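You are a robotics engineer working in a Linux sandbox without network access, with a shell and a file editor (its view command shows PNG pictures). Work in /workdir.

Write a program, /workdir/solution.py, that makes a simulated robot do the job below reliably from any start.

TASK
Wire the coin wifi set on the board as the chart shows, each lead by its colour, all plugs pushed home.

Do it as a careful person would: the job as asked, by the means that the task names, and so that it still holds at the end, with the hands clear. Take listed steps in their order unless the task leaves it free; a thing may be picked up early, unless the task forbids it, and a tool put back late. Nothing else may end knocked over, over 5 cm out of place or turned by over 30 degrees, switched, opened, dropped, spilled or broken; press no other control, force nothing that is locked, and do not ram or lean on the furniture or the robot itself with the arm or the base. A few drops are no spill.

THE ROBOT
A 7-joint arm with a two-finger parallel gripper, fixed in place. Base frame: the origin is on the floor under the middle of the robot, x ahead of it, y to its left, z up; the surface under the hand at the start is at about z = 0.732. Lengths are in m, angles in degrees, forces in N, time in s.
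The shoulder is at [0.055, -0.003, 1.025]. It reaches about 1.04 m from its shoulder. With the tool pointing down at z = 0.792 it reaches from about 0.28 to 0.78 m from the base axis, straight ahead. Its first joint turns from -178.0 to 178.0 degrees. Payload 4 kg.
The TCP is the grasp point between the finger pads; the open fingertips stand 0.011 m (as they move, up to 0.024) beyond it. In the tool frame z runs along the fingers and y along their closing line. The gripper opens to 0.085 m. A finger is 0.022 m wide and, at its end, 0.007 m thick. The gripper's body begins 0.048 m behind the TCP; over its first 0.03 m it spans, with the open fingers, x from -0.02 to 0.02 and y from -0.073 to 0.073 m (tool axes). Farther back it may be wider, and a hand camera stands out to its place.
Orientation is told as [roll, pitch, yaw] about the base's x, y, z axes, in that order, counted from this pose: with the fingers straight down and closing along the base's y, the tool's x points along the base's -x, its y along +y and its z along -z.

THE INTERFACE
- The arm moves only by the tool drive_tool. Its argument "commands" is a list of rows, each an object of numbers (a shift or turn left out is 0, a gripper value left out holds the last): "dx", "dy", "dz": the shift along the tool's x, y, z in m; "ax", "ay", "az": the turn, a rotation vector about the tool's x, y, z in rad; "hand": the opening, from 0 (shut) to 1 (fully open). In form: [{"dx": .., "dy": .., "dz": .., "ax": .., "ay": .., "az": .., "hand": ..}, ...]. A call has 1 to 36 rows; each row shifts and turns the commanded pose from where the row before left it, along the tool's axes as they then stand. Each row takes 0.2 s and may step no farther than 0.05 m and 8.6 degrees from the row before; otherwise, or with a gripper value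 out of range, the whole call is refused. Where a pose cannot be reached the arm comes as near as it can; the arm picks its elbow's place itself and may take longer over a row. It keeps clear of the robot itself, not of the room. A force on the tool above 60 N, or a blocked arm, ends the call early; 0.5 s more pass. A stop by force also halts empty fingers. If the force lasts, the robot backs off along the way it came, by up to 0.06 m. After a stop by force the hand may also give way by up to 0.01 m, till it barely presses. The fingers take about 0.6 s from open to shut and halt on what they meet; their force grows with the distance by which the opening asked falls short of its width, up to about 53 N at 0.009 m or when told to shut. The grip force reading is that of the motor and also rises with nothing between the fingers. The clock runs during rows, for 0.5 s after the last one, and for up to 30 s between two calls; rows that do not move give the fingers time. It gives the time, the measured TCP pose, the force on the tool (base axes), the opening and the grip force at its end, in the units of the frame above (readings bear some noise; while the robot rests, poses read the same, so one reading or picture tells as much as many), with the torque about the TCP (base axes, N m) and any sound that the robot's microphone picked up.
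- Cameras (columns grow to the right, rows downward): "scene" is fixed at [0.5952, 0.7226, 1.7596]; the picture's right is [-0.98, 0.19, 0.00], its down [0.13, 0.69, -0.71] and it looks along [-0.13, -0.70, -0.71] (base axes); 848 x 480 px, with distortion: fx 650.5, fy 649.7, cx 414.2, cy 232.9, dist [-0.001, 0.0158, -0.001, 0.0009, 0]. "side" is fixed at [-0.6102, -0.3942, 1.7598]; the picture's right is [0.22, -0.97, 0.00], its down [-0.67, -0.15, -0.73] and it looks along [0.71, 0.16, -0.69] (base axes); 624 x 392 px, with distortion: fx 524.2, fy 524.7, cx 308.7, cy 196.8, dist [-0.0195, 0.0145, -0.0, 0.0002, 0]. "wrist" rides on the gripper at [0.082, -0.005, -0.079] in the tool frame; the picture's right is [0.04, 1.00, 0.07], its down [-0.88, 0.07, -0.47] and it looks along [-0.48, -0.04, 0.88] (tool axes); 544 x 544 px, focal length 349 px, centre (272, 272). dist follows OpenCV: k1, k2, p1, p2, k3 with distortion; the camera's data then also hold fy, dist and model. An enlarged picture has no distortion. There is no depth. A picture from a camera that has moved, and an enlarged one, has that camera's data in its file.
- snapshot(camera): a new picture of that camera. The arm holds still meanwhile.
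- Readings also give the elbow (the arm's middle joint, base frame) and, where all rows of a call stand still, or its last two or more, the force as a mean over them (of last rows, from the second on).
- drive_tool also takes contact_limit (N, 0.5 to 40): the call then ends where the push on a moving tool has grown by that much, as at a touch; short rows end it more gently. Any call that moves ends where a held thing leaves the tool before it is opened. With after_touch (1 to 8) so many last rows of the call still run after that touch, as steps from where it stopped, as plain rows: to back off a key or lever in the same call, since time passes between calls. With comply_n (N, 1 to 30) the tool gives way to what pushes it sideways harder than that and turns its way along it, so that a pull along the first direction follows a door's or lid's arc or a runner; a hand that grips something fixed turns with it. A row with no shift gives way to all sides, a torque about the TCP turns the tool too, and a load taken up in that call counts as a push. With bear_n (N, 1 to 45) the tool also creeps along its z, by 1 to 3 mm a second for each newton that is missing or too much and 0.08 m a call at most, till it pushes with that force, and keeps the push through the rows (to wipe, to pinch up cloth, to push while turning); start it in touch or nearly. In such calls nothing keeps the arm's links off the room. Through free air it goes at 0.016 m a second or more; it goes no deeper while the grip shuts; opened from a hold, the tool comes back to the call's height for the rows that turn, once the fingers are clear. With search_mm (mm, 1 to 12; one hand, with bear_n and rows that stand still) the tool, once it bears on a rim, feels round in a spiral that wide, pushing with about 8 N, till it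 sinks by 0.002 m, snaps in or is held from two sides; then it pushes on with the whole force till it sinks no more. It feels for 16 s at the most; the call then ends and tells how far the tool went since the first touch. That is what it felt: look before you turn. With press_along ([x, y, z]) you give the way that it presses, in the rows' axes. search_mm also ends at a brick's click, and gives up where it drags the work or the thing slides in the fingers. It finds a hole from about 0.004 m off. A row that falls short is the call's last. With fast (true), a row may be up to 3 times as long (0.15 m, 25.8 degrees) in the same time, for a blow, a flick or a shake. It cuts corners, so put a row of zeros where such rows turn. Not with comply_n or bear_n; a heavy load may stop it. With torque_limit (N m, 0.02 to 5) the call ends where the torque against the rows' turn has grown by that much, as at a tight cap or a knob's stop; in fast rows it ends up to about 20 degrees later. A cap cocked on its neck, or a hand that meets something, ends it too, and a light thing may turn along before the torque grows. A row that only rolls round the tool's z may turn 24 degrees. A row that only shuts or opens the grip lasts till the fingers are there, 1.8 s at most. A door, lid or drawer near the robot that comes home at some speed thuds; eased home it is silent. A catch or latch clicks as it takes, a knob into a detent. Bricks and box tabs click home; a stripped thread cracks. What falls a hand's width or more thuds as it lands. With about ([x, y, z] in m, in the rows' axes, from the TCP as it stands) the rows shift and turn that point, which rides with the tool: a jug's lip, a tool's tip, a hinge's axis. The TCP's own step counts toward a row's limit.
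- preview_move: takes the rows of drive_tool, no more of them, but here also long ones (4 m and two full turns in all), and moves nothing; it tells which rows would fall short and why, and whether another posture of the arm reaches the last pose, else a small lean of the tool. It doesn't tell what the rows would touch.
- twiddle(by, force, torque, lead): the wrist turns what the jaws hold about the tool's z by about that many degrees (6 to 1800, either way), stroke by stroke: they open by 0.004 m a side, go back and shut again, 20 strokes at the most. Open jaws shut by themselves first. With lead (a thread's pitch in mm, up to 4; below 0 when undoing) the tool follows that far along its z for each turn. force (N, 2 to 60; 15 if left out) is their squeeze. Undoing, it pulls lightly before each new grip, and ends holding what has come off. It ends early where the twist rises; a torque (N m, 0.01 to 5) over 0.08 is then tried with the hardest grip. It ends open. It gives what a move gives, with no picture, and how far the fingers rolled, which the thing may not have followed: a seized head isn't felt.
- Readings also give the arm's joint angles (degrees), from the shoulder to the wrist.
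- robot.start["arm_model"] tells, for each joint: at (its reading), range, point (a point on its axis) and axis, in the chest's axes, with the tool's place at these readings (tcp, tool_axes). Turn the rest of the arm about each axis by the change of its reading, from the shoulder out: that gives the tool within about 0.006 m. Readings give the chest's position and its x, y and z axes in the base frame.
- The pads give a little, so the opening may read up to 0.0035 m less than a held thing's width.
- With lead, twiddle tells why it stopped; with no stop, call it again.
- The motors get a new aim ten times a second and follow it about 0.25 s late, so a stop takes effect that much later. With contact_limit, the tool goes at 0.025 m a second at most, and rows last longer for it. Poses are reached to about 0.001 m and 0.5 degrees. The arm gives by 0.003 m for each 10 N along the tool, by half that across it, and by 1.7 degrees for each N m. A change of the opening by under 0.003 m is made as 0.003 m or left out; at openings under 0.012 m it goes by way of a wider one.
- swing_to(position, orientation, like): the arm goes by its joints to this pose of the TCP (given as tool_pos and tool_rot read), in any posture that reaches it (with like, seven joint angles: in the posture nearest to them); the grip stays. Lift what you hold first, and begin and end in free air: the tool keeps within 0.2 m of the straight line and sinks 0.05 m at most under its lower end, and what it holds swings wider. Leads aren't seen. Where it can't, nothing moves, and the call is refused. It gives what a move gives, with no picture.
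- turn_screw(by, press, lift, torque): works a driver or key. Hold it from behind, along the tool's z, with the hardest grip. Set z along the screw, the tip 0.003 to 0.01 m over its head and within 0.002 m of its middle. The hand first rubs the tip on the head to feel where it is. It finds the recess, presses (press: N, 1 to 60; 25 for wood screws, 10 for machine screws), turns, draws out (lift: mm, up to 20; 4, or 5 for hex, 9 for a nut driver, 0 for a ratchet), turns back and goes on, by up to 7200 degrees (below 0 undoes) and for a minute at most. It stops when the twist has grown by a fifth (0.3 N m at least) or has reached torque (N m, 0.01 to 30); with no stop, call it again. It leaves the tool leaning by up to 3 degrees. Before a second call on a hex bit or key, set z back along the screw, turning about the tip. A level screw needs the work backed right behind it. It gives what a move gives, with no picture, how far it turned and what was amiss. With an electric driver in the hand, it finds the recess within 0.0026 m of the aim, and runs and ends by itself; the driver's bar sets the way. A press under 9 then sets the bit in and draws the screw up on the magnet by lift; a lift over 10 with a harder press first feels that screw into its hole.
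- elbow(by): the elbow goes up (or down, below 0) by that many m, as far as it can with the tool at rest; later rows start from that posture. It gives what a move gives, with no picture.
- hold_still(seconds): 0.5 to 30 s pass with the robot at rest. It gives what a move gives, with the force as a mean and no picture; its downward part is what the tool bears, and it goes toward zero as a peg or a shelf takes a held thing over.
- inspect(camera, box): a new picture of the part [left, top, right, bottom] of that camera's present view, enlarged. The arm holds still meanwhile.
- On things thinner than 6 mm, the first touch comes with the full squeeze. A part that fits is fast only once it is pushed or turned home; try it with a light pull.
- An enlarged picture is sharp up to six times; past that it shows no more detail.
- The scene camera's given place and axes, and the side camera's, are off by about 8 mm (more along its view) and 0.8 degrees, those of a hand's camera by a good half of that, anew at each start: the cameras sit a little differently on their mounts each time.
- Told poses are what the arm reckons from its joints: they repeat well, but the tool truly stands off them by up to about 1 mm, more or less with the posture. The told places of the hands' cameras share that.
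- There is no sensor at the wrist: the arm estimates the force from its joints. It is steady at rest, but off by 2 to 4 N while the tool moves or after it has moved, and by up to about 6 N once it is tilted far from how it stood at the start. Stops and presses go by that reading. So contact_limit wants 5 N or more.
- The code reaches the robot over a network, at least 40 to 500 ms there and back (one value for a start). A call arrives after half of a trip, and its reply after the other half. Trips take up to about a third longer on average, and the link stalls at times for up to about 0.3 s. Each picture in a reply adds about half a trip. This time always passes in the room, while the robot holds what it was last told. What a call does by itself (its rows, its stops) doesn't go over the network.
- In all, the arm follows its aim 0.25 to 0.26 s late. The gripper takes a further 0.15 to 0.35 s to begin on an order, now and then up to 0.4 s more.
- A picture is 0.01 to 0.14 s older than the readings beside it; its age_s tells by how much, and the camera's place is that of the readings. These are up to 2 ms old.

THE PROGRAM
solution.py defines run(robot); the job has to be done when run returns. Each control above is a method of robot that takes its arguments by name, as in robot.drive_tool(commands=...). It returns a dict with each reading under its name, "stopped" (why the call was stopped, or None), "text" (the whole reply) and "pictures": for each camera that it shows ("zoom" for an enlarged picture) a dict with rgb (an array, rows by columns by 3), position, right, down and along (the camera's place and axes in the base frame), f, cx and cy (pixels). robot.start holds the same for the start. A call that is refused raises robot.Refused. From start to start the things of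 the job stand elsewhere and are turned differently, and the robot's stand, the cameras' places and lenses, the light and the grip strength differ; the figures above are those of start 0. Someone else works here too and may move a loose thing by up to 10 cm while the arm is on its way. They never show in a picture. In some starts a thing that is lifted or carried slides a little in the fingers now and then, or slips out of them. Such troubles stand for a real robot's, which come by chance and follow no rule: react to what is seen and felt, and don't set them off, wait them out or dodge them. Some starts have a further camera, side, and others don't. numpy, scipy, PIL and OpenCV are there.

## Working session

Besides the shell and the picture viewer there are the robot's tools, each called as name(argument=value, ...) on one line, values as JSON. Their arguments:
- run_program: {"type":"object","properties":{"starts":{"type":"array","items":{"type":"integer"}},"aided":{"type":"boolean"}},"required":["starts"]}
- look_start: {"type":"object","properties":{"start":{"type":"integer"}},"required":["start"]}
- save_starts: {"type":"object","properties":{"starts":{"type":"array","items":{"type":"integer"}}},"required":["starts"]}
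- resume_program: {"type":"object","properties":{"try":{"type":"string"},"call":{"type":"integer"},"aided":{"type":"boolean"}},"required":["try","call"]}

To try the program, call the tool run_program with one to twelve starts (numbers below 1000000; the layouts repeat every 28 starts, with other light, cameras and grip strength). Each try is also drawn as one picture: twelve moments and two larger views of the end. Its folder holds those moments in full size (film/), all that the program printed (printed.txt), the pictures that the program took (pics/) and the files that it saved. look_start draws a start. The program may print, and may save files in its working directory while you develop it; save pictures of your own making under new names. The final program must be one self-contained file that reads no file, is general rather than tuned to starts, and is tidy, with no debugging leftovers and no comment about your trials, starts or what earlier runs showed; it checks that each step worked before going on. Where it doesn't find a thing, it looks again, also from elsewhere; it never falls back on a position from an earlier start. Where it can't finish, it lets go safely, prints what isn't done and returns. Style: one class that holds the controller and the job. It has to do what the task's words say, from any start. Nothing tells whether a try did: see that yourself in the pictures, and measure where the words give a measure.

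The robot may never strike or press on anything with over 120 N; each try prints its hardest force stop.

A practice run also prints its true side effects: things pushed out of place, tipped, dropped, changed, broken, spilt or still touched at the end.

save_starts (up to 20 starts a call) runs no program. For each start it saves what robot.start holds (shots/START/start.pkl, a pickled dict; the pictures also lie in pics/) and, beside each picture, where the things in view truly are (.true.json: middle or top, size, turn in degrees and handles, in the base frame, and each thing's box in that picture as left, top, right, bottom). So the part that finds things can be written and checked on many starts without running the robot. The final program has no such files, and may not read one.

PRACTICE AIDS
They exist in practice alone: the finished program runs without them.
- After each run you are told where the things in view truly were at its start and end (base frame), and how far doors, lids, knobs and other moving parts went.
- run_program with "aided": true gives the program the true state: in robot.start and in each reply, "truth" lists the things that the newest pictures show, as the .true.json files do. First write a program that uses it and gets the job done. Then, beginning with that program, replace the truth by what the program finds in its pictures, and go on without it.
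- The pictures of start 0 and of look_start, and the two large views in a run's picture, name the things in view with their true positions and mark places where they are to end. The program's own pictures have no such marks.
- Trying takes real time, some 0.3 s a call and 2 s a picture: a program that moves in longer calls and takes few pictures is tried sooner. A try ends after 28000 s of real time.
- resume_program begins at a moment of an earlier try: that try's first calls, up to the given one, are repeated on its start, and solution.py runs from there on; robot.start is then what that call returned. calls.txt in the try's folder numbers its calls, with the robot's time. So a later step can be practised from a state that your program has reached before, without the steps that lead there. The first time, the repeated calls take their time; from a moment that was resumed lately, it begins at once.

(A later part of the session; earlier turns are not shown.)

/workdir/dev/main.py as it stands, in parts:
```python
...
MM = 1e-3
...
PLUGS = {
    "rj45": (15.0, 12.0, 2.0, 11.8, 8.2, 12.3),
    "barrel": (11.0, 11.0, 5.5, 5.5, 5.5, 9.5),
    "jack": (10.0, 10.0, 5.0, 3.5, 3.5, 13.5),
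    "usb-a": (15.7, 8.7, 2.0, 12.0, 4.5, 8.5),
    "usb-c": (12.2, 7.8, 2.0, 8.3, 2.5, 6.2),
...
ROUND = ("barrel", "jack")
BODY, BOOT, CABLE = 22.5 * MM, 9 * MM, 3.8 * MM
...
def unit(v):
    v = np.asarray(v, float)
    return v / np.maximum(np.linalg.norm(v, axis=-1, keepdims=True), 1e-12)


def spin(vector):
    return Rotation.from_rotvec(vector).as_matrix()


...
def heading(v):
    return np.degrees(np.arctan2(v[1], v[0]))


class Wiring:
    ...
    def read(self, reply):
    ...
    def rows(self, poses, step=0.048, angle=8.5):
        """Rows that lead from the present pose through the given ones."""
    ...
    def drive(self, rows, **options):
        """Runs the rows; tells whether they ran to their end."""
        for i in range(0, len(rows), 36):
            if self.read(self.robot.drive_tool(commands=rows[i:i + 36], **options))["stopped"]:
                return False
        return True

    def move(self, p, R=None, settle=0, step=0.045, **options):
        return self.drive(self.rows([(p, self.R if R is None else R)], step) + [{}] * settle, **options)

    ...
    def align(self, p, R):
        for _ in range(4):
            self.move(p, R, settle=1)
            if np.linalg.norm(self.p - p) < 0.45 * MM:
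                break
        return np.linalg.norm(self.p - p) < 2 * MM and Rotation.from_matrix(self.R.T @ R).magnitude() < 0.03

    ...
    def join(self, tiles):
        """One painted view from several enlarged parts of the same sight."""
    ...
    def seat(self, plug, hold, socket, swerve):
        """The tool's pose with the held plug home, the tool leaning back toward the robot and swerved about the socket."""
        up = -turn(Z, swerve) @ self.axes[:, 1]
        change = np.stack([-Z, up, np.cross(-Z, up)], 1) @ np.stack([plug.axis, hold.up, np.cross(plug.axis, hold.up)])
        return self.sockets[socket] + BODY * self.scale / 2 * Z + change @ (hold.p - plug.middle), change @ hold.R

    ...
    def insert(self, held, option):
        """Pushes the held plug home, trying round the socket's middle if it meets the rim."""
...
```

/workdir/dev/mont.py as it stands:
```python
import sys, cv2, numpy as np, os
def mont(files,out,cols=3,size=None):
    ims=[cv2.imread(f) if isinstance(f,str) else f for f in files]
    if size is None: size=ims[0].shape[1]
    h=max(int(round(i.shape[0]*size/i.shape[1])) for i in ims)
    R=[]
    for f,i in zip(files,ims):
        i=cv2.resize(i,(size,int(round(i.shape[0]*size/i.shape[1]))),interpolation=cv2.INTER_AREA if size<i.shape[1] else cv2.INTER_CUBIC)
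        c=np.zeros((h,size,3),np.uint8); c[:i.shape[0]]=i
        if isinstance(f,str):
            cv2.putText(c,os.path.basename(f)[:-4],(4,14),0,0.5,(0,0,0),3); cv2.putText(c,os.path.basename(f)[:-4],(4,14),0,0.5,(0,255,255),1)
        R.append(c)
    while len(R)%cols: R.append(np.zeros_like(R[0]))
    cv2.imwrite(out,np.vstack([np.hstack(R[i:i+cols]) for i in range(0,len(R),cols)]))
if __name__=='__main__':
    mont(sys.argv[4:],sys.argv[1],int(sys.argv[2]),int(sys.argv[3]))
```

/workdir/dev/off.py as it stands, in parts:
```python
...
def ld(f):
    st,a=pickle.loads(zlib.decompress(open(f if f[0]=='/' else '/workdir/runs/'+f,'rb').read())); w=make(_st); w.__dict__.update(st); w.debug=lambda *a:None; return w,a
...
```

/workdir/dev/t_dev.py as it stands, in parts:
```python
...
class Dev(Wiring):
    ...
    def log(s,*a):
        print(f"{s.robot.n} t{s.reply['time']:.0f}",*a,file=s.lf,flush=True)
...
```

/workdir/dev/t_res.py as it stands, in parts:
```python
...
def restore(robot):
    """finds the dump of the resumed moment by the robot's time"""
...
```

```bash
cd /workdir && cat dev/t_dev.py dev/t_res.py dev/x1.py b.sh sm lg; ls runs | tail -30
```

```text
import pickle, time, traceback, zlib
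cv2.setNumThreads(1)
np.set_printoptions(suppress=True, linewidth=220, precision=1)
PAL = dict(white=(255,255,255),orange=(0,140,255),red=(0,0,255),green=(0,255,0),purple=(255,0,200),yellow=(0,255,255),blue=(255,80,0))
WALL=3300
class Counter:
    def __init__(s, robot): s.r=robot; s.n=0; s.t0=time.time(); s.start=robot.start; s.Refused=robot.Refused; s.log=None; s.truth=[]
    def __getattr__(s, name):
        def f(**kw):
            s.n+=1
            if time.time()-s.t0>WALL: raise KeyboardInterrupt('wall')
            try: o=getattr(s.r,name)(**kw)
            except s.Refused as e:
                s.log('REFUSED',name,str(e)[:150]); raise
            if name!='preview_move':
                if o.get('stopped') and 'contact_limit' not in kw: s.log('STOP',name,o['stopped'][:150],o.get('joint angles'))
                for k in o:
                    if 'reach' in k: s.log('REACH',o[k],o.get('joint angles'))
                    if 'heard' in k: s.log('heard',name,o[k])
                if o.get('truth'): s.truth=o['truth']
                if name=='elbow': s.log('elbow',s.j,o.get('joint angles'))
                s.j=o.get('joint angles')
            elif 'fall short' in o['text']: print(s.n,o['text'][:400].replace('\n',' '),file=open('prev.txt','a'))
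            return o
        return f
class Dev(Wiring):
    def __init__(s, robot):
        s.t0=time.time(); s.lf=open('log.txt','w'); r=Counter(robot); r.log=s.log; super().__init__(r)
    def log(s,*a):
        print(f"{s.robot.n} t{s.reply['time']:.0f}",*a,file=s.lf,flush=True)
    def dump(s,tag,*a):
        st={k:v for k,v in vars(s).items() if k not in('robot','lf','reply','t0')}
        open(f'{s.robot.n:04d}_{tag}.pkz','wb').write(zlib.compress(pickle.dumps((st,a)),1))
    def flat(s,v):
        if not hasattr(v,'tiles'): return v.rgb[:,:,::-1].copy()
        n=len(v.layers['red']); im=np.zeros((n,n,3),np.uint8)
        for t in v.tiles:
            w=cv2.warpAffine(t.rgb[:,:,::-1],np.c_[np.eye(2)*v.f/t.f,v.centre-t.centre*v.f/t.f],(n,n)); im=np.where(im.any(-1,keepdims=True),im,w)
        return im
    def draw(s,v,p,im=None,col=(0,0,0)):
        im=s.flat(v) if im is None else im
        for x in s.project(v,s.silhouette(v,p)[0]): cv2.circle(im,tuple((x*4).astype(int).tolist()),5,col,-1,cv2.LINE_AA,2)
        h=cv2.convexHull(s.project(v,p.middle+s.scale*s.shapes[p.kind][3]@p.axes.T).astype(np.int32)); cv2.polylines(im,[h],True,col,1)
        return im
    def save(s,tag,ims): cv2.imwrite(f'{s.robot.n:04d}_{tag}.jpg',np.hstack(ims))
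    def pl(s,p): return f"{p.colour} {p.kind} {s.local(p.middle)*1000} yaw {heading(p.axis@s.axes):.0f} pitch {np.degrees(np.arcsin(p.axis[2])):.0f}"+(f" roll {np.degrees(np.arcsin(p.axes[2,1])):.0f} fit {p.fit:.2f}" if hasattr(p,'fit') else f" score {p.score:.2f}")
    def tr(s,p):
        ce=p.middle+p.axis*(PLUGS[p.kind][5]-9)/2000*s.scale
        for t in s.robot.truth:
            if t['name']==p.colour+' plug' and np.linalg.norm(t['centre']-ce)<0.03:
                return f" TRUE err {(ce-t['centre'])@p.axes*1000} yaw {(heading(p.axis)-t['yaw']-90+180)%360-180:.1f} tilt {np.degrees(np.arcsin(p.axis[2]))+90-t['tilt']:.1f} ({t['tilt']})"
        return ''
    def debug(s,tag,*a):
        try: s.dbg(tag,*a)
        except Exception: s.log('DEBUG FAIL',tag,traceback.format_exc())
    def dbg(s,tag,*a):
        if tag=='survey':
            V,L,P=a; s.log(tag,len(V),' | '.join(s.pl(p) for p in P)); s.dump(tag,*a); ims=[]
            for v in V[1::2]:
                im=s.flat(v)
                for p in P:
                    u,w=s.project(v,np.array([p.middle+.02*p.axis,p.middle+0.045*p.axis])).astype(int).tolist(); cv2.arrowedLine(im,u,w,(255,255,0),2)
                ims.append(im[:660])
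            s.save(tag,ims)
        elif tag=='measure':
            V,p=a; s.log(tag,s.pl(p),s.tr(p)); s.save(tag,[s.draw(v,p) for v in V]); s.dump(tag,*a)
        elif tag=='plan':
            p,so,L,O,o=a; s.dump(tag,p,so,L,o)
            s.log(tag,so,len(O),f'NONE best {O[0].cost if O else 9:.1f}' if o is None else f"cost {o.cost:.2f} slant {np.degrees(np.arccos(o.hold.R[:,2]@p.axis)):.0f} clutter {o.hold.clutter:.1f} open {o.hold.opening*1000:.0f} room {o.hold.room*1000:.1f} rolls {np.array(o.rolls)} swerve {o.swerve:.0f} n {len(o.route)} cam {'B' if o.hold.R[:,0]@p.axis<0 else 'A'} yz {o.hold.R[2,1]:.2f}")
        elif tag=='pre':
            v,seen,p=a; s.log(tag,f'{seen.fit:.2f}',(seen.middle-p.middle)@p.axes*1000); s.save(tag,[s.draw(v,seen)])
        elif tag=='grip':
            h,held=a; s.log(tag,f'w {s.width*1000:.1f} gap {h.gap*1000:.1f} dp',(s.p-h.p)*1000,s.force)
        elif tag=='hand':
            v,p,h=a; s.log(tag,f'{p.fit:.2f} w {s.width*1000:.1f}',((p.middle-s.p)@s.R-h.middle)@h.axes*1000,np.degrees(Rotation.from_matrix(h.axes.T@s.R.T@p.axes).as_rotvec()),s.tr(p),s.joints.round(),s.force); s.save(tag,[s.draw(v,p)]); s.dump(tag,*a)
        elif tag=='search':
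            d,f,m=a; s.log(tag,f'depth {d*1000:.1f}',f@s.axes,m@s.axes*1000,{k:v for k,v in s.reply.items() if k not in s.robot.start and k not in('heard','truth','force mean')},s.reply['stopped'])
        elif tag=='pinch':
            p,g=a; s.log(tag,f'cost {p.cost:.1f} w {s.width*1000:.1f}',s.local(p.part.middle)*1000,'span',round(p.part.span,3),'goal',s.local(g.middle)*1000,round(heading(g.axis@s.axes)),round(g.cost,1))
        elif tag=='check': s.dump(tag,*a)
        elif tag=='stands':
            so,q,h=a; s.st=getattr(s,'st','')+f"{so[:3]}{so[-3:]} {q.fit:.2f} {(q.middle-h.middle)[2]*1000:.1f}|"
        elif tag in('tug','hooked'): s.log(tag.upper(),*a,s.local(s.p)*1000,s.force@s.axes,s.reply['stopped'][:90] if s.reply['stopped'] else ''); s.scene(tag)
        elif tag=='press':
            d,l,m=a; s.log(tag,' '.join(f'{x*1000:.1f}:{y:.0f}' for x,y in zip(d,l)),m@s.axes*1000)
        elif tag in('seated','setback'):
            s.log(tag.upper(),*a); s.dump('state'); s.scene(tag)
        else: s.log(tag,*a)
    def scene(s,tag):
        v=s.view(s.robot.start['pictures']['scene']) if 'scene' in s.robot.start['pictures'] else s.sc
        s.sc=v
        q=s.project(v,np.array([s.place(x,y,z) for x in(-.37,.4) for y in(-.25,.06) for z in (0,.12)])); h,w=v.rgb.shape[:2]
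        box=[int(x) for x in np.r_[np.maximum(q.min(0),0),np.minimum(q.max(0),[w,h])]]
        s.save(tag,[s.robot.inspect(camera='scene',box=box)['pictures']['zoom']['rgb'][:,:,::-1]])
    def check_sockets(s):
        s.st=''; b=set(s.seated); super().check_sockets(); s.log('CHECK lost',b-s.seated,s.st)
    def find_board(s):
        ok=super().find_board(); s.log('board',ok,s.origin*1000,heading(s.axes[:,0]),s.scale,s.mount*1000); s.dump('state'); return ok
def run(robot):
    d=Dev(robot)
    try:
        with contextlib.redirect_stdout(open('out.txt','w')): d.work()
    except BaseException:
        d.log(traceback.format_exc()); print(traceback.format_exc()[-300:])
    import resource; d.log('END',len(d.seated),f'wall {time.time()-d.t0:.0f} cpu {time.process_time():.0f} MB',resource.getrusage(0).ru_maxrss//1024); print('seated',len(d.seated))

import glob, os
def restore(robot):
    """finds the dump of the resumed moment by the robot's time"""
    for run,n in MOMENTS:
        ts=[l.split()[1] for l in open(f'/workdir/runs/{run}/log.txt') if l.split()[:1]==[str(n)]]
        if ts and abs(float(ts[0][1:])-robot.start['time'])<3: break
    else: raise SystemExit('no moment')
    def last(tag):
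        f=[f for f in sorted(glob.glob(f'/workdir/runs/{run}/*_{tag}.pkz')) if int(os.path.basename(f)[:4])<=n][-1]
        return pickle.loads(zlib.decompress(open(f,'rb').read()))
    d=Dev.__new__(Dev); d.__dict__.update(last('*')[0]); d.t0=time.time(); d.lf=open('log.txt','w'); d.robot=Counter(robot); d.robot.log=d.log
    d.reply=robot.start; d.read(d.robot.hold_still(seconds=0.5)); d.log('resumed',run,n)
    return d,last
MOMENTS=[('010_start12',307),('010_start20',569),('010_start1',451)]
def run(robot):
    s,last=restore(robot)
    o=last('plan')[1][3]; v,plug,held=last('hand')[1]
    mouth=s.sockets[o.socket]
    tip=held.middle+(BODY/2+PLUGS[held.kind][5]*MM)*s.scale*held.axes[:,0]
    R=spin(np.cross(o.R@held.axes[:,0],-Z))@o.R; ahead=unit(R[:,2]*[1,1,0]); A=np.stack([np.cross(ahead,Z),ahead,Z],1)
    def st(f0,p0): return f"{(mouth[2]-(s.p+s.R@tip)[2])*1000:.1f}{((s.p-p0)@A)[:2]*1000}F{((s.force-f0)@A).round()}"
    def ff(k):
        p0=s.p; s.move(s.p-0.002*Z); f0=s.force; L=[]
        for _ in range(14):
            load=s.force[2]-f0[2]
            if 'snap' in s.sounds or load>38: break
            want=k*load/1900
            s.move(s.p-0.003*Z-ahead*(want-ff.done)); ff.done=want; L.append(st(f0,p0))
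        print('ff',k,'snap' in s.sounds,' '.join(L).replace('  ',' ').replace('. ',' '))
    def bear(**kw):
        p0,f0=s.p,s.force; L=[]
        for _ in range(4):
            s.drive([{}]*4,press_along=(-s.R[2]).tolist(),**kw); L.append(st(f0,p0)+f"r{np.degrees(Rotation.from_matrix(R.T@s.R).magnitude()):.1f}")
            if 'snap' in s.sounds: break
        print('bear',kw,'snap' in s.sounds,' '.join(L).replace('  ',' ').replace('. ',' '))
    print('joints',s.joints,'outward',unit((mouth-s.shoulder)*[1,1,0])@A)
    for f in (lambda:ff(0.45),lambda:bear(bear_n=35,comply_n=2),lambda:ff(0.7),lambda:bear(bear_n=35),lambda:ff(0.25)):
        s.sounds=''; ff.done=0
        s.align(mouth+0.003*Z-R@tip,R); f0=s.force; f()
        for _ in range(4):
            if s.force[2]-f0[2]>5: s.move(s.p+(s.force[2]-f0[2])/2200*(Z+0.4*ahead))
        if 'snap' in s.sounds:
            s.grip(0.016); s.align(mouth-PLUGS[held.kind][5]*MM*s.scale*Z-R@tip,R); s.grip(0)
        s.move(s.p+0.02*Z+0.002*ahead,step=0.003)
        s.align(mouth+0.008*Z-R@tip,R); s.in_hand(held)
    print(''.join(l[:150]+'\n' for l in open('log.txt') if ' hand ' in l))
#!/bin/sh
cd /workdir; cat parts/p*.py dev/t_dev.py "$@" > solution.py && python3 -m py_compile solution.py && (python3 -m pyflakes solution.py 2>/dev/null | head)
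#!/usr/bin/env python3
import sys,glob,re
AB={'did not lie':'awk','not to be seen':'unseen','has moved':'moved','not properly':'grip','under the fingers':'under','slipped':'slip','did not go in':'noin','caught on':'caught','out of reach':'reach',"can't be turned":'turn','stopped on':'stop'}
for r in sorted(glob.glob('/workdir/runs/'+sys.argv[1]+'_*')):
    o=[];k=0
    for l in open(r+'/log.txt'):
        w=l.split()
        if len(w)<3: continue
        if w[2]=='press': k+=1
        if w[2]=='SEATED': o.append(w[3][:2].upper()+(str(k) if k>1 else '')); k=0
        elif w[2]=='SETBACK': o.append(f"{w[3][:2]}:{next((v for a,v in AB.items() if a in l),l[-30:].strip())}@{w[0]}"); k=0
        elif w[2] in('TUG','HOOKED','STOP','REFUSED','DEBUG'): o.append(f'{w[2].lower()}@{w[0]}')
        elif w[2]=='heard' and 'pop' in l: o.append(f'POP@{w[0]}')
        elif w[2]=='CHECK': o.append('check'+re.search(r'lost (set\(\)|{.*?})',l).group(1).replace('set()',''))
        elif w[2]=='END': o.append(' '.join(w[:8]))
    print(r.split('_')[-1][5:]+':',' '.join(o))
#!/bin/bash
# lg run from to
awk -v a=$2 -v b=$3 '$1+0>=a && $1+0<=b' /workdir/runs/$1/log.txt | grep -v "STOP drive_tool stopped in row [0-9]*: it sank" | sed -E 's/ t[0-9]+//; s/ +/ /g; s/\[ /[/g; s/\. / /g; s/stopped in row//; s/; the commanded pose is now the measured one//; s/ \(the readings are from after the stop\)//; s/ \(1 is at the shoulder\)//' | cut -c1-${4:-190}
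003_start0
004_start0
005_start0
006_start0
007_start1
007_start12
007_start15
007_start17
007_start2
007_start20
008_start0
008_start2
009_start0
009_start1
009_start12
009_start15
009_start20
009_start3
009_start4
009_start5
010_start0
010_start1
010_start12
010_start15
010_start17
010_start20
010_start4
010_start5
011_start12
012_start12
```

```bash
cd /workdir && ./sm 010; ./lg 010_start15 150 340 170; echo; ./lg 010_start20 120 330 170
```

```text
0: WH6 WH2 OR OR RE RE GR gr:awk@555 gr:awk@591 gr:awk@636 gr:awk@669 gr:awk@702 gr:awk@738 gr:awk@773 tug@813 tug@815 gr:caught@822 PU pu:grip@933 PU YE2 YE BL bl:awk@1232 BL GR2 check 1398 t2330 END 14 wall 2326 cpu 97
1: WH wh:awk@166 WH2 OR or:awk@338 OR re:noin@615 re:noin@848 RE re:noin@1101 re:noin@1310 re:noin@1528 RE GR gr:grip@1686 gr:turn@1715 GR PU pu:noin@2063 pu:noin@2286 2325 t2816 END 9 wall 3307 cpu 79
12: wh:noin@142 WH WH stop@325 tug@327 tug@329 or:noin@332 or:noin@537 OR or:noin@817 or:noin@1039 or:noin@1262 or:noin@1485 OR RE RE GR GR PU pu:awk@1876 PU YE 2049 t2550 END 11 wall 3300 cpu 79
15: wh:awk@109 wh:awk@171 wh:grip@227 wh:grip@278 wh:grip@333 WH2 wh:awk@439 WH2 OR OR8 RE RE GR gr:turn@943 gr:grip@981 GR stop@1102 tug@1107 pu:noin@1112 stop@1190 pu:noin@1198 stop@1287 tug@1290 tug@1292 pu:noin@1295 tug@1346 tug@1348 pu:caught@1354 tug@1395 tug@1397 pu:caught@1403 tug@1462 tug@1464 pu:caught@1470 tug@1528 tug@1530 pu:caught@1536 tug@1608 tug@1610 pu:caught@1616 YE tug@1730 tug@1732 ye:caught@1738 YE 1844 t3224 END 10 wall 3304 cpu 130
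17: WH WH6 OR OR RE RE GR GR PU PU2 YE YE BL bl:awk@910 bl:awk@955 BL check 1053 t1570 END 14 wall 1619 cpu 70
20: wh:awk@130 wh:grip@168 wh:grip@219 wh:grip@259 wh:grip@317 wh:awk@371 WH wh:grip@481 wh:grip@519 or:noin@766 or:noin@1019 or:noin@1255 or:noin@1513 or:noin@1749 2013 t2746 END 1 wall 3301 cpu 87
4: wh:noin@273 WH WH5 OR OR RE RE GR GR pu:awk@847 PU PU YE YE BL BL check 1255 t1889 END 14 wall 2050 cpu 66
5: WH4 WH2 OR3 OR re:awk@426 re:under@480 re:awk@543 RE RE3 GR GR2 PU PU YE YE BL bl:awk@1172 BL check 1271 t2172 END 14 wall 2167 cpu 83
150 measure white usb-c [270.1 -151 9.3] yaw 177 pitch 16 roll -11 fit 0.25 
167 pinch cost 0.9 w 2.5 [-97.6 -82.8 10.8] span 0.042 goal [126.7 -159.6 6.4] -25 0.7
171 SETBACK white its plug did not lie so that it could be taken
200 survey 7 white usb-c [123.8 -164.1 11.8] yaw -26 pitch -5 score 0.97 | white usb-c [-92.7 -117.9 11 ] yaw -111 pitch -6 score 0.96 | white usb-c [290.1 -215.9 14.7] y
209 measure white usb-a [123.2 -164.3 10 ] yaw -25 pitch -6 roll -49 fit 0.60 TRUE err [-0.7 -0.8 -1.1] yaw -8.9 tilt 0.0 (84)
210 plan supply 5V 22 cost 1.25 slant 45 clutter 0.0 open 24 room 3.8 rolls [68 -71.9] swerve -49 n 49 cam B yz 0.00
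219 pre 0.40 [0.4 -0 0.2]
225 grip w 9.2 gap 15.2 dp [0.2 -0.6 -0.8] [1.6 -0.3 0.9]
227 SETBACK white the plug is not properly in the fingers
241 survey 3 white usb-c [122.3 -167.6 9.6] yaw -23 pitch -3 score 0.99 | white usb-c [-93.6 -117.6 9.1] yaw -113 pitch -7 score 0.99 | white usb-c [272 -151.4 15.7] yaw 
250 measure white usb-c [-92.8 -118 9.6] yaw -112 pitch -7 roll 45 fit 0.65 TRUE err [0.8 1.1 0.1] yaw 9.2 tilt 0.9 (82)
250 plan controller 5V 7 NONE best 4.2
259 measure white usb-a [121.4 -167.9 9.2] yaw -23 pitch -1 roll -54 fit 0.77 TRUE err [-0.5 -0.6 -0.7] yaw -3.1 tilt 1.1 (88)
260 plan supply 5V 29 cost 4.14 slant 65 clutter 1.2 open 24 room 2.2 rolls [70 -76.9] swerve -54 n 48 cam B yz 0.00
269 pre 0.84 [0.8 0 0.6]
276 grip w 8.8 gap 14.7 dp [-0.4 -0.5 -1 ] [2.4 -0.2 0 ]
278 SETBACK white the plug is not properly in the fingers
307 survey 7 white usb-c [119.1 -169 10.9] yaw -24 pitch 1 score 0.96 | white usb-c [-92.6 -116.7 11.1] yaw -109 pitch -5 score 0.94 | white usb-c [290.3 -215.6 14.5] yaw
316 measure white usb-c [-93.3 -117.6 9.1] yaw -111 pitch -7 roll 47 fit 0.70 TRUE err [0.7 0.3 0.2] yaw 9.1 tilt 0.2 (83)
317 plan controller 5V 7 cost 2.52 slant 60 clutter 1.3 open 17 room 5.2 rolls [-40.1 37.8] swerve 47 n 42 cam B yz 0.00
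325 pre 0.85 [-0.1 -0.1 0.2]
331 grip w 8.0 gap 12.4 dp [0.8 0.4 0.7] [1.5 1.1 -0.2]
333 SETBACK white the plug is not properly in the fingers

126 pinch cost 0.2 w 3.2 [231.4 -183.3 1.8] span 0.037 goal [206.6 -159.6 3.7] -25 0.6
130 SETBACK white its plug did not lie so that it could be taken
144 survey 3 white usb-c [211.9 -200.7 6.9] yaw -72 pitch -3 score 1.00 | white usb-c [36.7 -82.9 9.6] yaw -165 pitch 2 score 0.92 | white usb-c [338.4 -116.6 14.3] yaw 1
153 measure white usb-c [211.8 -200.5 6.2] yaw -73 pitch -1 roll -36 fit 0.68 TRUE err [1 0.7 0.5] yaw -0.1 tilt -0.8 (90)
154 plan controller 5V 2 cost 1.64 slant 60 clutter 0.0 open 21 room 1.7 rolls [41.3 -37.1] swerve -36 n 42 cam B yz 0.00
162 pre 0.77 [-0.4 -0 -0 ]
166 grip w 13.6 gap 12.2 dp [-0.4 0.5 -1.2] [0.3 -3.2 2.9]
168 SETBACK white the plug is not properly in the fingers
197 survey 7 white usb-c [212.4 -200.9 7.4] yaw -73 pitch -3 score 0.99 | white usb-c [37.8 -83.1 10.6] yaw -165 pitch 2 score 0.83 | white usb-c [339.7 -117.4 14.9] yaw 
206 measure white usb-c [212.1 -200.5 6.5] yaw -73 pitch -0 roll 12 fit 0.78 TRUE err [1.1 1.2 0.1] yaw 0.3 tilt -0.0 (90)
207 plan controller 5V 11 cost 1.16 slant 60 clutter 0.0 open 21 room 0.5 rolls [38.2 -0.6] swerve 0 n 48 cam B yz 0.20
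213 pre 0.63 [-0.2 -0.1 -0 ]
217 grip w 7.6 gap 11.6 dp [0.9 -0 -0.1] [-1.1 -1.7 2.8]
219 SETBACK white the plug is not properly in the fingers
232 survey 3 white usb-c [209.1 -201.8 7.2] yaw -73 pitch -3 score 1.00 | white usb-c [37 -82.9 9.7] yaw -166 pitch 1 score 0.92 | white usb-a [338.9 -117.9 14.9] yaw -17
241 measure white usb-c [208.4 -201.8 6.6] yaw -74 pitch -0 roll -45 fit 0.75 TRUE err [0.6 0 0.5] yaw -0.0 tilt -0.2 (90)
242 plan controller 5V 5 cost 3.80 slant 60 clutter 0.0 open 21 room 1.7 rolls [40.1 -46.8] swerve -45 n 43 cam B yz 0.00
250 pre 0.84 [-0.5 0 -0.1]
257 grip w 7.6 gap 11.8 dp [0.5 0.2 -1.6] [0.4 0.1 1.3]
259 SETBACK white the plug is not properly in the fingers
288 survey 7 white usb-c [204.7 -203.9 7.7] yaw -78 pitch -3 score 0.99 | white usb-c [39.7 -83.2 11 ] yaw -167 pitch 8 score 0.83 | white usb-c [340.7 -117.1 15.9] yaw -
297 measure white usb-c [204.3 -203 6.9] yaw -78 pitch 0 roll -48 fit 0.79 TRUE err [0.3 -0 0.9] yaw -0.4 tilt 0.1 (90)
298 plan controller 5V 4 cost 4.83 slant 55 clutter 0.0 open 21 room 1.8 rolls [-143.7 130 ] swerve -48 n 69 cam A yz -0.00
308 pre 0.92 [-0.6 -0 0 ]
315 grip w 7.6 gap 11.7 dp [-0.4 0.3 -1.5] [-0.2 -1.3 2.3]
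317 REACH row 5 (row 5: joint 6 at its end; short by 0.018 m and 1.0 degrees) [-56.6, 66.8, 29.1, 26.4, -5.3, 117.6, -140.5]
317 SETBACK white the plug is not properly in the fingers
```

```bash
cd /workdir && cat dev/off.py | head -40; cat > dev/o_grip.py <<'E'
import sys,glob,re; sys.path.insert(0,'/workdir/dev')
from off import *
for r in sorted(glob.glob('/workdir/runs/'+sys.argv[1])):
    L=open(r+'/log.txt').read().split('\n'); plan=None
    for i,l in enumerate(L):
        w=l.split()
        if len(w)<3: continue
        if w[2]=='plan': plan=int(w[0])
        if w[2]=='grip':
            s,(p,so,LL,o)=ld(f'{r}/{plan:04d}_plan.pkz')
            if p.kind in ROUND: continue
            sk=np.degrees(np.arccos(min(1,abs(o.hold.R[:,1]@p.axes[:,1]))))
            rest=[]; 
            for m in L[i+1:]:
                rest.append(m)
                if 'SEATED' in m or 'SETBACK' in m: break
            h=[m for m in rest if ' hand ' in m]
            if sk>3 or p.colour=='white' or abs(float(w[4])-float(w[6]))>0.7: print(r[-7:],w[0],p.kind,f'sc {s.scale:.3f} skew {sk:.0f} roll {np.degrees(np.arcsin(p.axes[2,1])):.0f} fit {p.fit:.2f} w',w[4],'gap',w[6],'later',h[0].split()[5] if h else '-','pecks',sum(' press ' in m for m in rest),rest[-1].split()[2:3])
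E
python3 dev/o_grip.py '010*'
```

```text
import sys,os,glob,pickle,time,types
sys.path.insert(0,'/workdir/dev')
import numpy as np,cv2
from mont import mont
np.set_printoptions(suppress=True,linewidth=200,precision=3)
src=''.join(open(f).read() for f in sorted(glob.glob('/workdir/parts/p*.py')))
open('/workdir/dev/main.py','w').write(src)
from main import *
def make(start):
    r=types.SimpleNamespace(start=start); return Wiring(r)
PAL=dict(white=(255,255,255),orange=(0,140,255),red=(0,0,255),green=(0,255,0),purple=(255,0,200),yellow=(0,255,255),blue=(255,80,0))
def loadd(i):
    D=pickle.load(open(f'/workdir/dev/d{i}.pkl','rb')); w=make(D['start']); w.__dict__.update(D['state']); return w,D
def maskim(v):
    im=(cv2.resize(flat(v),v.layers['red'].shape).mean(-1,keepdims=True).repeat(3,-1)*0.35).astype(np.uint8)
    for c,m in v.layers.items(): im[m>150]=PAL[c]
    return im
def drawplug(w,v,p,im=None):
    im=v.rgb[:,:,::-1].copy() if im is None else im
    for x in w.project(v,w.silhouette(v,p)[0]): cv2.circle(im,tuple((x*4).astype(int)),5,(0,0,0),-1,cv2.LINE_AA,2)
    h=cv2.convexHull(w.project(v,p.middle+w.scale*w.shapes[p.kind][3]@p.axes.T).astype(np.int32)); cv2.polylines(im,[h],True,(0,0,255),1)
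    return im
def flat(v):
    if not hasattr(v,'tiles'): return v.rgb[:,:,::-1].copy()
    n=len(v.layers['red']); im=np.zeros((n,n,3),np.uint8)
    for t in v.tiles:
        w=cv2.warpAffine(t.rgb[:,:,::-1],np.c_[np.eye(2)*v.f/t.f,v.centre-t.centre*v.f/t.f],(n,n)); im=np.where(im.any(-1,keepdims=True),im,w)
    return im
import zlib
_st=pickle.load(open('/workdir/shots/0/start.pkl','rb'))
def ld(f):
    st,a=pickle.loads(zlib.decompress(open(f if f[0]=='/' else '/workdir/runs/'+f,'rb').read())); w=make(_st); w.__dict__.update(st); w.debug=lambda *a:None; return w,a
def files(run,tag): return sorted(glob.glob(f'/workdir/runs/{run}/*_{tag}.pkz'))
def cloud(w,p,L,r=0.05,n=300):
    ims=[]
    a=unit(p.axis*[1,1,0]); A=np.stack([a,np.cross(Z,a),Z],1)
    for k in (1,2):
        im=np.full((n if k==1 else n//2,n,3),60,np.uint8); c0=np.array([n/2,len(im)/2+(k-1)*40])
        for c,P in L.items():
            q=(P-p.middle)@A; q=q[(abs(q)<r).all(1)]
_start0 104 usb-a sc 0.998 skew 0 roll -2 fit 0.66 w 15.9 gap 15.7 later 15.9 pecks 6 ['SEATED']
_start0 200 usb-c sc 0.998 skew 0 roll 3 fit 0.57 w 12.7 gap 12.2 later 12.4 pecks 2 ['SEATED']
_start0 810 rj45 sc 0.998 skew 60 roll 60 fit 0.74 w 17.3 gap 16.4 later - pecks 0 ['SETBACK']
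_start0 1333 rj45 sc 0.998 skew 90 roll 79 fit 0.80 w 11.9 gap 12.0 later 11.6 pecks 2 ['SEATED']
_start1 104 usb-a sc 1.013 skew 0 roll -4 fit 0.64 w 16.4 gap 15.9 later 16.4 pecks 1 ['SEATED']
_start1 202 usb-c sc 1.013 skew 0 roll -4 fit 0.68 w 12.7 gap 12.4 later 12.7 pecks 2 ['SEATED']
_start1 1684 rj45 sc 1.013 skew 47 roll 51 fit 0.85 w 19.2 gap 17.6 later - pecks 0 ['SETBACK']
_start1 1751 rj45 sc 1.013 skew 90 roll 55 fit 0.84 w 12.0 gap 12.2 later 12.0 pecks 1 ['SEATED']
start12 103 usb-a sc 1.001 skew 0 roll -4 fit 0.66 w 15.7 gap 15.7 later 16.3 pecks 3 ['SETBACK']
start12 181 usb-c sc 1.001 skew 0 roll 9 fit 0.65 w 12.8 gap 12.2 later 12.8 pecks 1 ['SEATED']
start12 239 usb-a sc 1.001 skew 0 roll 5 fit 0.65 w 16.0 gap 15.7 later 16.0 pecks 1 ['SEATED']
start12 1763 rj45 sc 1.001 skew 90 roll -64 fit 0.77 w 12.2 gap 12.0 later 12.2 pecks 1 ['SEATED']
start15 225 usb-a sc 1.001 skew 49 roll -49 fit 0.60 w 9.2 gap 15.2 later - pecks 0 ['SETBACK']
start15 276 usb-a sc 1.001 skew 54 roll -54 fit 0.77 w 8.8 gap 14.7 later - pecks 0 ['SETBACK']
start15 331 usb-c sc 1.001 skew 47 roll 47 fit 0.70 w 8.0 gap 12.4 later - pecks 0 ['SETBACK']
start15 369 usb-a sc 1.001 skew 90 roll 73 fit 0.80 w 8.8 gap 8.7 later 8.8 pecks 2 ['SEATED']
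start15 478 usb-c sc 1.001 skew 90 roll -77 fit 0.75 w 8.0 gap 7.8 later 8.0 pecks 2 ['SEATED']
start15 979 rj45 sc 1.001 skew 24 roll -28 fit 0.83 w 14.7 gap 17.3 later - pecks 0 ['SETBACK']
start15 1728 rj45 sc 1.001 skew 90 roll 81 fit 0.70 w 12.0 gap 12.0 later - pecks 0 ['SETBACK']
start15 1775 rj45 sc 1.001 skew 40 roll -55 fit 0.70 w 18.7 gap 17.6 later 18.7 pecks 1 ['SEATED']
start17 104 usb-a sc 0.949 skew 0 roll -0 fit 0.64 w 14.8 gap 14.9 later 14.8 pecks 1 ['SEATED']
start17 156 usb-c sc 0.949 skew 0 roll 6 fit 0.65 w 12.0 gap 11.6 later 12.0 pecks 6 ['SEATED']
start20 166 usb-c sc 0.947 skew 36 roll -36 fit 0.68 w 13.6 gap 12.2 later - pecks 0 ['SETBACK']
start20 217 usb-c sc 0.947 skew 0 roll 12 fit 0.78 w 7.6 gap 11.6 later - pecks 0 ['SETBACK']
start20 257 usb-c sc 0.947 skew 45 roll -45 fit 0.75 w 7.6 gap 11.8 later - pecks 0 ['SETBACK']
start20 315 usb-c sc 0.947 skew 48 roll -48 fit 0.79 w 7.6 gap 11.7 later - pecks 0 ['SETBACK']
start20 423 usb-a sc 0.947 skew 0 roll 4 fit 0.68 w 15.2 gap 14.9 later 15.2 pecks 1 ['SEATED']
start20 479 usb-c sc 0.947 skew 31 roll -31 fit 0.63 w 14.0 gap 12.3 later - pecks 0 ['SETBACK']
start20 517 usb-c sc 0.947 skew 29 roll -29 fit 0.63 w 14.0 gap 12.3 later - pecks 0 ['SETBACK']
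_start4 102 usb-a sc 0.940 skew 0 roll -5 fit 0.54 w 15.1 gap 14.8 later 15.1 pecks 10 ['SETBACK']
_start4 311 usb-c sc 0.940 skew 0 roll 0 fit 0.48 w 11.5 gap 11.5 later 11.5 pecks 1 ['SEATED']
_start4 367 usb-a sc 0.940 skew 0 roll 14 fit 0.57 w 15.1 gap 14.8 later 15.1 pecks 5 ['SEATED']
_start4 1203 rj45 sc 0.940 skew 29 roll 29 fit 0.71 w 17.6 gap 16.5 later 17.6 pecks 1 ['SEATED']
_start5 102 usb-a sc 0.983 skew 0 roll -8 fit 0.66 w 16.0 gap 15.4 later 16.0 pecks 4 ['SEATED']
_start5 187 usb-c sc 0.983 skew 0 roll 5 fit 0.69 w 12.4 gap 12.0 later 12.4 pecks 2 ['SEATED']
_start5 786 rj45 sc 0.983 skew 90 roll -34 fit 0.84 w 11.6 gap 11.8 later 11.6 pecks 2 ['SEATED']
```

```bash
cd /workdir && cat dev/o_yaw.py; python3 dev/o_yaw.py '010*' 2>&1 | grep -i "usb" | head -30; ./lg 010_start4 107 273 150 | grep -v heard| head -14; ./lg 010_start0 108 160 150; ./lg 010_start17 158 220 150
```

```text
from off import *
import re
E=[]
for r in sorted(glob.glob('/workdir/runs/010*')):
    for l in open(r+'/log.txt'):
        m=re.match(r'(\d+) t\d+ hand .* yaw (\S+) tilt',l)
        if not m: continue
        w,(v,p,h)=ld(f'{r}/{int(m.group(1)):04d}_hand.pkz')
        if p.kind in ROUND: continue
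        ty=heading(p.axis)-90-float(m.group(2)); q=Record(colour=h.colour,kind=h.kind,middle=w.p+w.R@h.middle,axes=w.R@h.axes)
        er=lambda q:(heading(q.axes[:,1])-ty+90)%180-90
        g=3 if h.colour=='white' else 1
        n=w.snap_outline([v],[g*w.tint(v,h.colour)],q,(2.5,2,1.5,1.2,0.8,0.8),np.r_[1,1,1,np.array([.15,0,0])+0.002+0.05*abs(h.axes[1])])
        E.append((er(q),er(n)))
        if h.colour=='white' or max(abs(er(q)),abs(er(n)))>3: print(r[-2:],m.group(1),h.colour[:2],h.kind,f'{er(q):.0f} -> {er(n):.0f} fit {n.fit:.2f}',((n.middle-q.middle)@q.axes*1000).round(1))
print(len(E),np.sqrt(np.mean(np.square(E),0)))
t0 109 wh usb-a 3 -> 1 fit 0.69 [ 0.  -0.   0.1]
t0 203 wh usb-c 4 -> 3 fit 0.48 [ 0.  -0.2  0.1]
t1 110 wh usb-a 4 -> 1 fit 0.50 [-0.1 -0.2 -0.2]
t1 205 wh usb-c 4 -> 5 fit 0.30 [ 0.2 -0.2  0.4]
12 108 wh usb-a -6 -> -7 fit 0.26 [-0.1 -0.1 -0.4]
12 187 wh usb-c -9 -> -6 fit 0.47 [0.1 0.3 0.4]
12 242 wh usb-a 0 -> 0 fit 0.71 [-0.  -0.  -0.3]
15 375 wh usb-a 0 -> 3 fit 0.39 [-0.  -0.2 -0.2]
15 482 wh usb-c -0 -> -3 fit 0.49 [ 0.   0.  -0.2]
17 109 wh usb-a 0 -> 0 fit 0.47 [ 0.  0. -0.]
17 159 wh usb-c 4 -> 2 fit 0.54 [ 0.1 -0.2  0.1]
20 429 wh usb-a -3 -> -2 fit 0.36 [-0.2  0.2 -0.5]
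t4 107 wh usb-a 5 -> 7 fit 0.26 [-0.1  0.2 -0.3]
t4 317 wh usb-c 0 -> 0 fit 0.41 [-0.1  0.3 -0.6]
t4 370 wh usb-a 4 -> 4 fit 0.37 [-0.1  0.3 -0.8]
t5 107 wh usb-a 8 -> 3 fit 0.50 [ 0.   0.  -0.1]
t5 191 wh usb-c -5 -> -2 fit 0.56 [-0.   0.  -0.2]
107 hand 0.19 w 15.1 [-0.1 0.1 -0.2] [-0 -0.3 -0 ] TRUE err [1.2 0.8 1.1] yaw 59.2 tilt -0.6 (1) [-30 51 19 115 4 -38 -19.] [0.4 0 -0.9]
121 press -2.9:0 0.8:2 2.5:4 3.3:9 3.4:14 3.4:19 3.4:23 3.4:29 3.4:34 3.4:37 3.4:38 [0.1 -1.5 -7.3]
139 press -2.9:0 2.1:1 2.9:3 3.4:7 3.4:14 3.5:18 3.5:23 3.6:30 3.6:34 3.6:38 3.7:39 [0.5 -2.5 -7.6]
157 press -3.5:0 0.7:0 2.7:1 3.4:7 3.5:13 3.5:19 3.7:22 3.6:28 3.7:33 3.7:39 3.6:40 [0.6 -0.5 -8.4]
170 press -3.3:0 0.7:2 0.9:6 1.0:11 0.9:16 0.9:18 [-0.2 0.4 -4.7]
186 press -3.1:0 0.9:-0 2.0:4 3.5:8 3.5:13 3.7:18 4.0:23 3.9:28 4.0:34 4.0:39 4.0:40 [-0.2 -0.6 -8.1]
205 press -2.5:0 1.0:-2 3.1:3 3.8:7 3.8:13 3.8:18 3.7:22 3.7:28 3.7:32 3.7:39 4.2:40 4.1:41 [0.4 -0.9 -7.9]
218 press -2.2:0 1.3:0 1.3:5 1.3:9 1.4:15 1.3:20 [0.1 -0.8 -4.1]
231 press -2.6:0 1.3:1 1.3:6 1.3:11 1.2:17 1.3:19 1.2:20 [-0 -0.4 -4.4]
249 press -3.4:0 1.0:-1 1.5:4 3.8:7 3.7:10 3.8:16 3.8:19 3.7:25 3.7:31 3.7:36 3.7:39 3.7:40 [1.3 -1.7 -8.3]
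262 press -2.8:0 0.8:-1 2.9:5 2.9:10 3.0:16 2.9:22 3.0:26 3.0:31 3.0:36 [0.3 0.1 -6.7]
273 SETBACK white the plug did not go in
109 hand 0.57 w 15.9 [0 -0 0.1] [0 -1.2 0 ] TRUE err [-1.2 -0.8 -0.5] yaw 9.2 tilt -1.9 (3) [38 65 69 132 33 -44 -83.] [-2.5 -1.3 -1.4]
116 press -3.2:0 -0.9:4 -0.6:7 1.3:7 1.3:13 1.4:20 1.3:24 [-1 -0.4 -5.1]
124 press -2.9:0 -1.2:4 -1.2:10 [-0.2 0.1 -1.9]
132 press -1.9:0 -0.1:4 -0.1:10 [-0.1 -0.3 -2 ]
142 press -1.9:0 1.3:2 2.5:8 2.7:14 2.7:22 2.8:29 2.8:32 2.8:34 [0.2 -0.2 -5.5]
152 press -1.0:0 0.2:3 0.2:11 0.2:13 [-0.4 -0.3 -1.5]
159 hand 0.38 w 12.0 [0 -0.1 0.1] [0 -0.5 0 ] TRUE err [-0.1 0.1 0.2] yaw -1.5 tilt -0.4 (1) [-2 44 9 132 13 -47 -9.] [1.2 0.5 1.6]
168 press -3.0:0 -0.1:2 2.2:7 2.4:13 2.3:19 2.4:24 2.5:31 [-0.1 -0.8 -6.2]
178 press -3.2:0 -0.2:4 0.7:7 2.5:11 2.5:17 2.5:23 2.5:30 [-0.3 -1.5 -6.5]
187 press -3.0:0 -0.1:2 -0.2:10 [-0.4 0.1 -3 ]
201 press -2.6:0 0.0:2 2.0:6 2.7:12 2.7:18 2.7:24 2.8:32 3.3:33 3.5:37 3.9:38 4.2:41 [0.5 -0.8 -7.8]
210 press -2.8:0 0.3:3 0.3:9 0.3:13 [-0.3 -1 -3.4]
217 heard drive_tool snap
218 press -2.7:0 0.3:2 1.7:8 3.4:10 6.1:12 [-0.1 0.2 -9.2]
```

```bash
cd /workdir
./lg 010_start4 370 460 150
cat > dev/x2.py <<'E'
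MOMENTS=[('010_start4',107),('010_start0',109),('010_start17',159)]
def run(robot):
    s,last=restore(robot)
    o=last('plan')[1][3]; v,plug,held=last('hand')[1]
    mouth=s.sockets[o.socket]
    tip=held.middle+(BODY/2+PLUGS[held.kind][5]*MM)*s.scale*held.axes[:,0]
    R=spin(np.cross(o.R@held.axes[:,0],-Z))@o.R; ahead=unit(R[:,2]*[1,1,0]); A=np.stack([np.cross(ahead,Z),ahead,Z],1)
    creep=0.25*unit((mouth-s.shoulder)*[1,1,0])+0.1*ahead
    S=Record()
    def tru():
        s.robot.inspect(camera='wrist',box=[200,200,400,400])
        t=min((t for t in s.robot.truth if t['name']==held.colour+' plug'),key=lambda t:np.linalg.norm(t['centre']-mouth))
        return f"T{(t['centre']-mouth)@A*1000} y{(t['yaw']-heading(s.axes[:,0])+90)%180-90:.0f} t{t['tilt']}"
    def st(): return f"{(mouth[2]-(s.p+s.R@tip)[2])*1000:.1f}{((s.p+s.R@tip-S.start)@A)[:2]*1000}F{((s.force-S.rest)@A).round()}"
    def shove(dz,gain):
        push=s.force-S.rest
        steer=0.6*(S.start-s.p-s.R@tip)+push/7000-creep*gain/1900
        s.move(s.p+steer*[1,1,0]-dz*Z); S.gain=s.force[2]-S.rest[2]-push[2]
    def wig(seq):
        t=s.p+s.R@tip; P=[]
        for a,b,w in seq+[(0,0,(0,0,0))]:
            Q=spin(A@np.radians(w))@s.R; P+=[(t+MM*(a*ahead+b*A[:,0])-Q@tip,Q)]*2
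        s.drive(s.rows(P))
    W=dict(lat=[(1.5,0,(0,0,0)),(0,1.5,(0,0,0)),(-1.5,0,(0,0,0)),(0,-1.5,(0,0,0))],tw=[(0,0,(0,0,8)),(0,0,(0,0,-8))],tw2=[(0,0,(0,0,14)),(0,0,(0,0,-14))],tilt=[(0,0,(3,0,0)),(0,0,(0,3,0)),(0,0,(-3,0,0)),(0,0,(0,-3,0))])
    for order in (['lat','tilt','tw','tw2'],['tw','lat','tw2','tilt'],['tilt','tw','lat','tw2']):
        s.sounds=''; L=[]
        s.align(mouth+0.003*Z-R@tip,R); S.start=s.p+s.R@tip; s.move(s.p-0.002*Z); S.rest=s.force; S.gain=0; L.append(tru())
        for _ in range(10):
            if s.force[2]-S.rest[2]>20 or 'snap' in s.sounds: break
            shove(0.003,S.gain); L.append(st())
        L.append(tru())
        for k in order:
            if 'snap' in s.sounds: break
            wig(W[k]); L.append(k+' '+st()+tru())
        print('snap' in s.sounds,' '.join(L).replace('  ',' ').replace('. ',' '))
        for _ in range(14):
            if (s.p+s.R@tip)[2]>mouth[2]+0.003: break
            shove(-0.004,S.gain)
        s.align(mouth+0.008*Z-R@tip,R)
E
./b.sh dev/t_res.py dev/x2.py
```

```text
370 hand 0.22 w 15.1 [-0.1 0.3 -0.7] [-0 -0.7 -0 ] TRUE err [0 0.5 0.4] yaw 9.3 tilt 0.8 (0) [-28 47 25 108 27 -20 -42.] [0.4 0.3 0.1]
380 press -3.1:0 0.9:-0 2.2:3 2.6:8 2.6:13 2.6:18 2.6:24 2.6:30 2.6:32 [0.8 -1.1 -6.4]
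395 press -3.9:0 0.2:2 2.2:5 2.7:8 2.7:13 2.7:19 2.8:24 2.7:30 2.7:32 [0.4 -1.4 -7.2]
411 press -2.4:0 0.7:0 2.2:5 2.7:11 2.7:16 2.7:21 2.6:27 2.7:30 2.9:33 2.9:35 [0.5 0.3 -6 ]
423 press -3.4:0 0.3:0 0.3:5 0.3:11 0.3:12 0.3:13 [-0.1 0.2 -4.1]
435 heard drive_tool snap
436 press -3.3:0 1.1:1 2.0:4 2.9:8 2.9:16 4.3:15 8.6:15 [-0.1 0.1 -12.3]
441 SEATED white
```

resume_program(try="010_start4", call=107, aided=true)

```text
start 4: the program ran to its end; ended at 220 s after 80 calls; force stops 0; side effects: wifi white lead a is still touched; picture: runs/013_start4/film.png
truly, at the start (base frame, m): blue lead middle [0.31, -0.526, 0.731]; blue plug middle [0.483, -0.404, 0.734], turned -21.0 degrees; blue plug middle [0.148, -0.669, 0.734], turned 141.0 degrees; red lead middle [0.452, -0.32, 0.733]; red plug middle [0.577, -0.285, 0.734], turned -78.0 degrees; red plug middle [0.336, -0.372, 0.733], turned 108.0 degrees; yellow lead middle [0.237, -0.547, 0.732]; yellow plug middle [0.406, -0.502, 0.734], turned -74.0 degrees; yellow plug middle [0.087, -0.634, 0.734], turned 124.0 degrees; orange lead middle [0.443, -0.353, 0.731]; orange plug middle [0.581, -0.23, 0.733], turned -48.0 degrees; orange plug middle [0.305, -0.476, 0.733], turned 132.0 degrees; white lead middle [0.12, -0.569, 0.731]; white plug middle [0.225, -0.495, 0.732], turned -49.0 degrees; white plug middle [0.008, -0.632, 0.732], turned 120.0 degrees; green lead middle [0.454, -0.269, 0.731]
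truly, at the end (base frame, m): blue lead middle [0.31, -0.526, 0.731]; blue plug middle [0.483, -0.404, 0.734], turned -21.0 degrees; blue plug middle [0.148, -0.669, 0.734], turned 141.0 degrees; red lead middle [0.452, -0.32, 0.733]; red plug middle [0.577, -0.285, 0.734], turned -78.0 degrees; red plug middle [0.336, -0.371, 0.734], turned 107.0 degrees; yellow lead middle [0.237, -0.547, 0.732]; yellow plug middle [0.406, -0.502, 0.734], turned -73.0 degrees; yellow plug middle [0.087, -0.634, 0.734], turned 122.0 degrees; orange lead middle [0.443, -0.353, 0.731]; orange plug middle [0.581, -0.23, 0.733], turned -48.0 degrees; orange plug middle [0.305, -0.476, 0.733], turned 132.0 degrees; white lead middle [0.472, -0.536, 0.81]; white plug middle [0.53, -0.497, 0.806], turned 41.0 degrees; white plug middle [0.372, -0.545, 0.74], turned 85.0 degrees; green lead middle [0.454, -0.269, 0.731]
True T[-0.4 1.2 20.4] y-4 t1 2.3[ 0.2 -0.5]F[ 3 -4 -1.] 3.1[ 0.2 -0.7]F[ 2 -4 1.] 3.3[ 0.1 -0.7]F[-1 -8 5.] 3.3[ 0.2 -0.7]F[-1 -7 8.] 3.3[ 0.3 -0.6]F[-0 -6 10.] 3.3[ 0.2 -0.6]F[ 1 -5 14.] 3.6[ 0.3 -0.5]F[ 1 -5 17.] 3.6[ 0.3 -0.5]F[ 3 -6 22.] T[-0.2 -0.2 16.4] y-4 t3 lat 3.6[ 0.4 -0.5]F[ 3 -5 22.]T[-0.2 -0.2 16.4] y-4 t3 tilt 3.6[ 0.5 -0.5]F[ 1 -8 23.]T[-0.2 -0.2 16.4] y-4 t3 tw 9.7[1 0.8]F[ 2 1 11.]T[ 0.4 0.6 10.4] y2 t0
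True T[-1  0.4 20.4] y2 t1 1.8[-0.1 0.7]F[ 0 -1 3.] 1.8[-0.1 0.7]F[-0 -1 6.] 1.8[0.3 0.7]F[ 1 -1 10.] 4.1[0.7 0.7]F[1 3 8.] 5.3[1.1 0.7]F[ 2 0 12.] 7.5[0.9 0.7]F[ 2 3 12.] 9.5[0.9 0.7]F[ 2 2 14.] T[ 0.4 0.6 10.4] y2 t0
True T[-1.1 1.8 21.4] y2 t1 1.5[-0.1 -0.1]F[1 1 2.] 1.6[-0.1 -0 ]F[-0 -1 7.] 3.6[ 1 -0.2]F[-1 -1 7.] 3.9[ 1 -0.1]F[-0 -5 10.] 5.2[ 1 -0.]F[ 2 -2 11.] 6.4[ 1 -0.1]F[ 2 -1 12.] 9.4[ 1.1 -0.1]F[ 2 -3 13.] T[ 0.4 0.6 10.4] y2 t0
```

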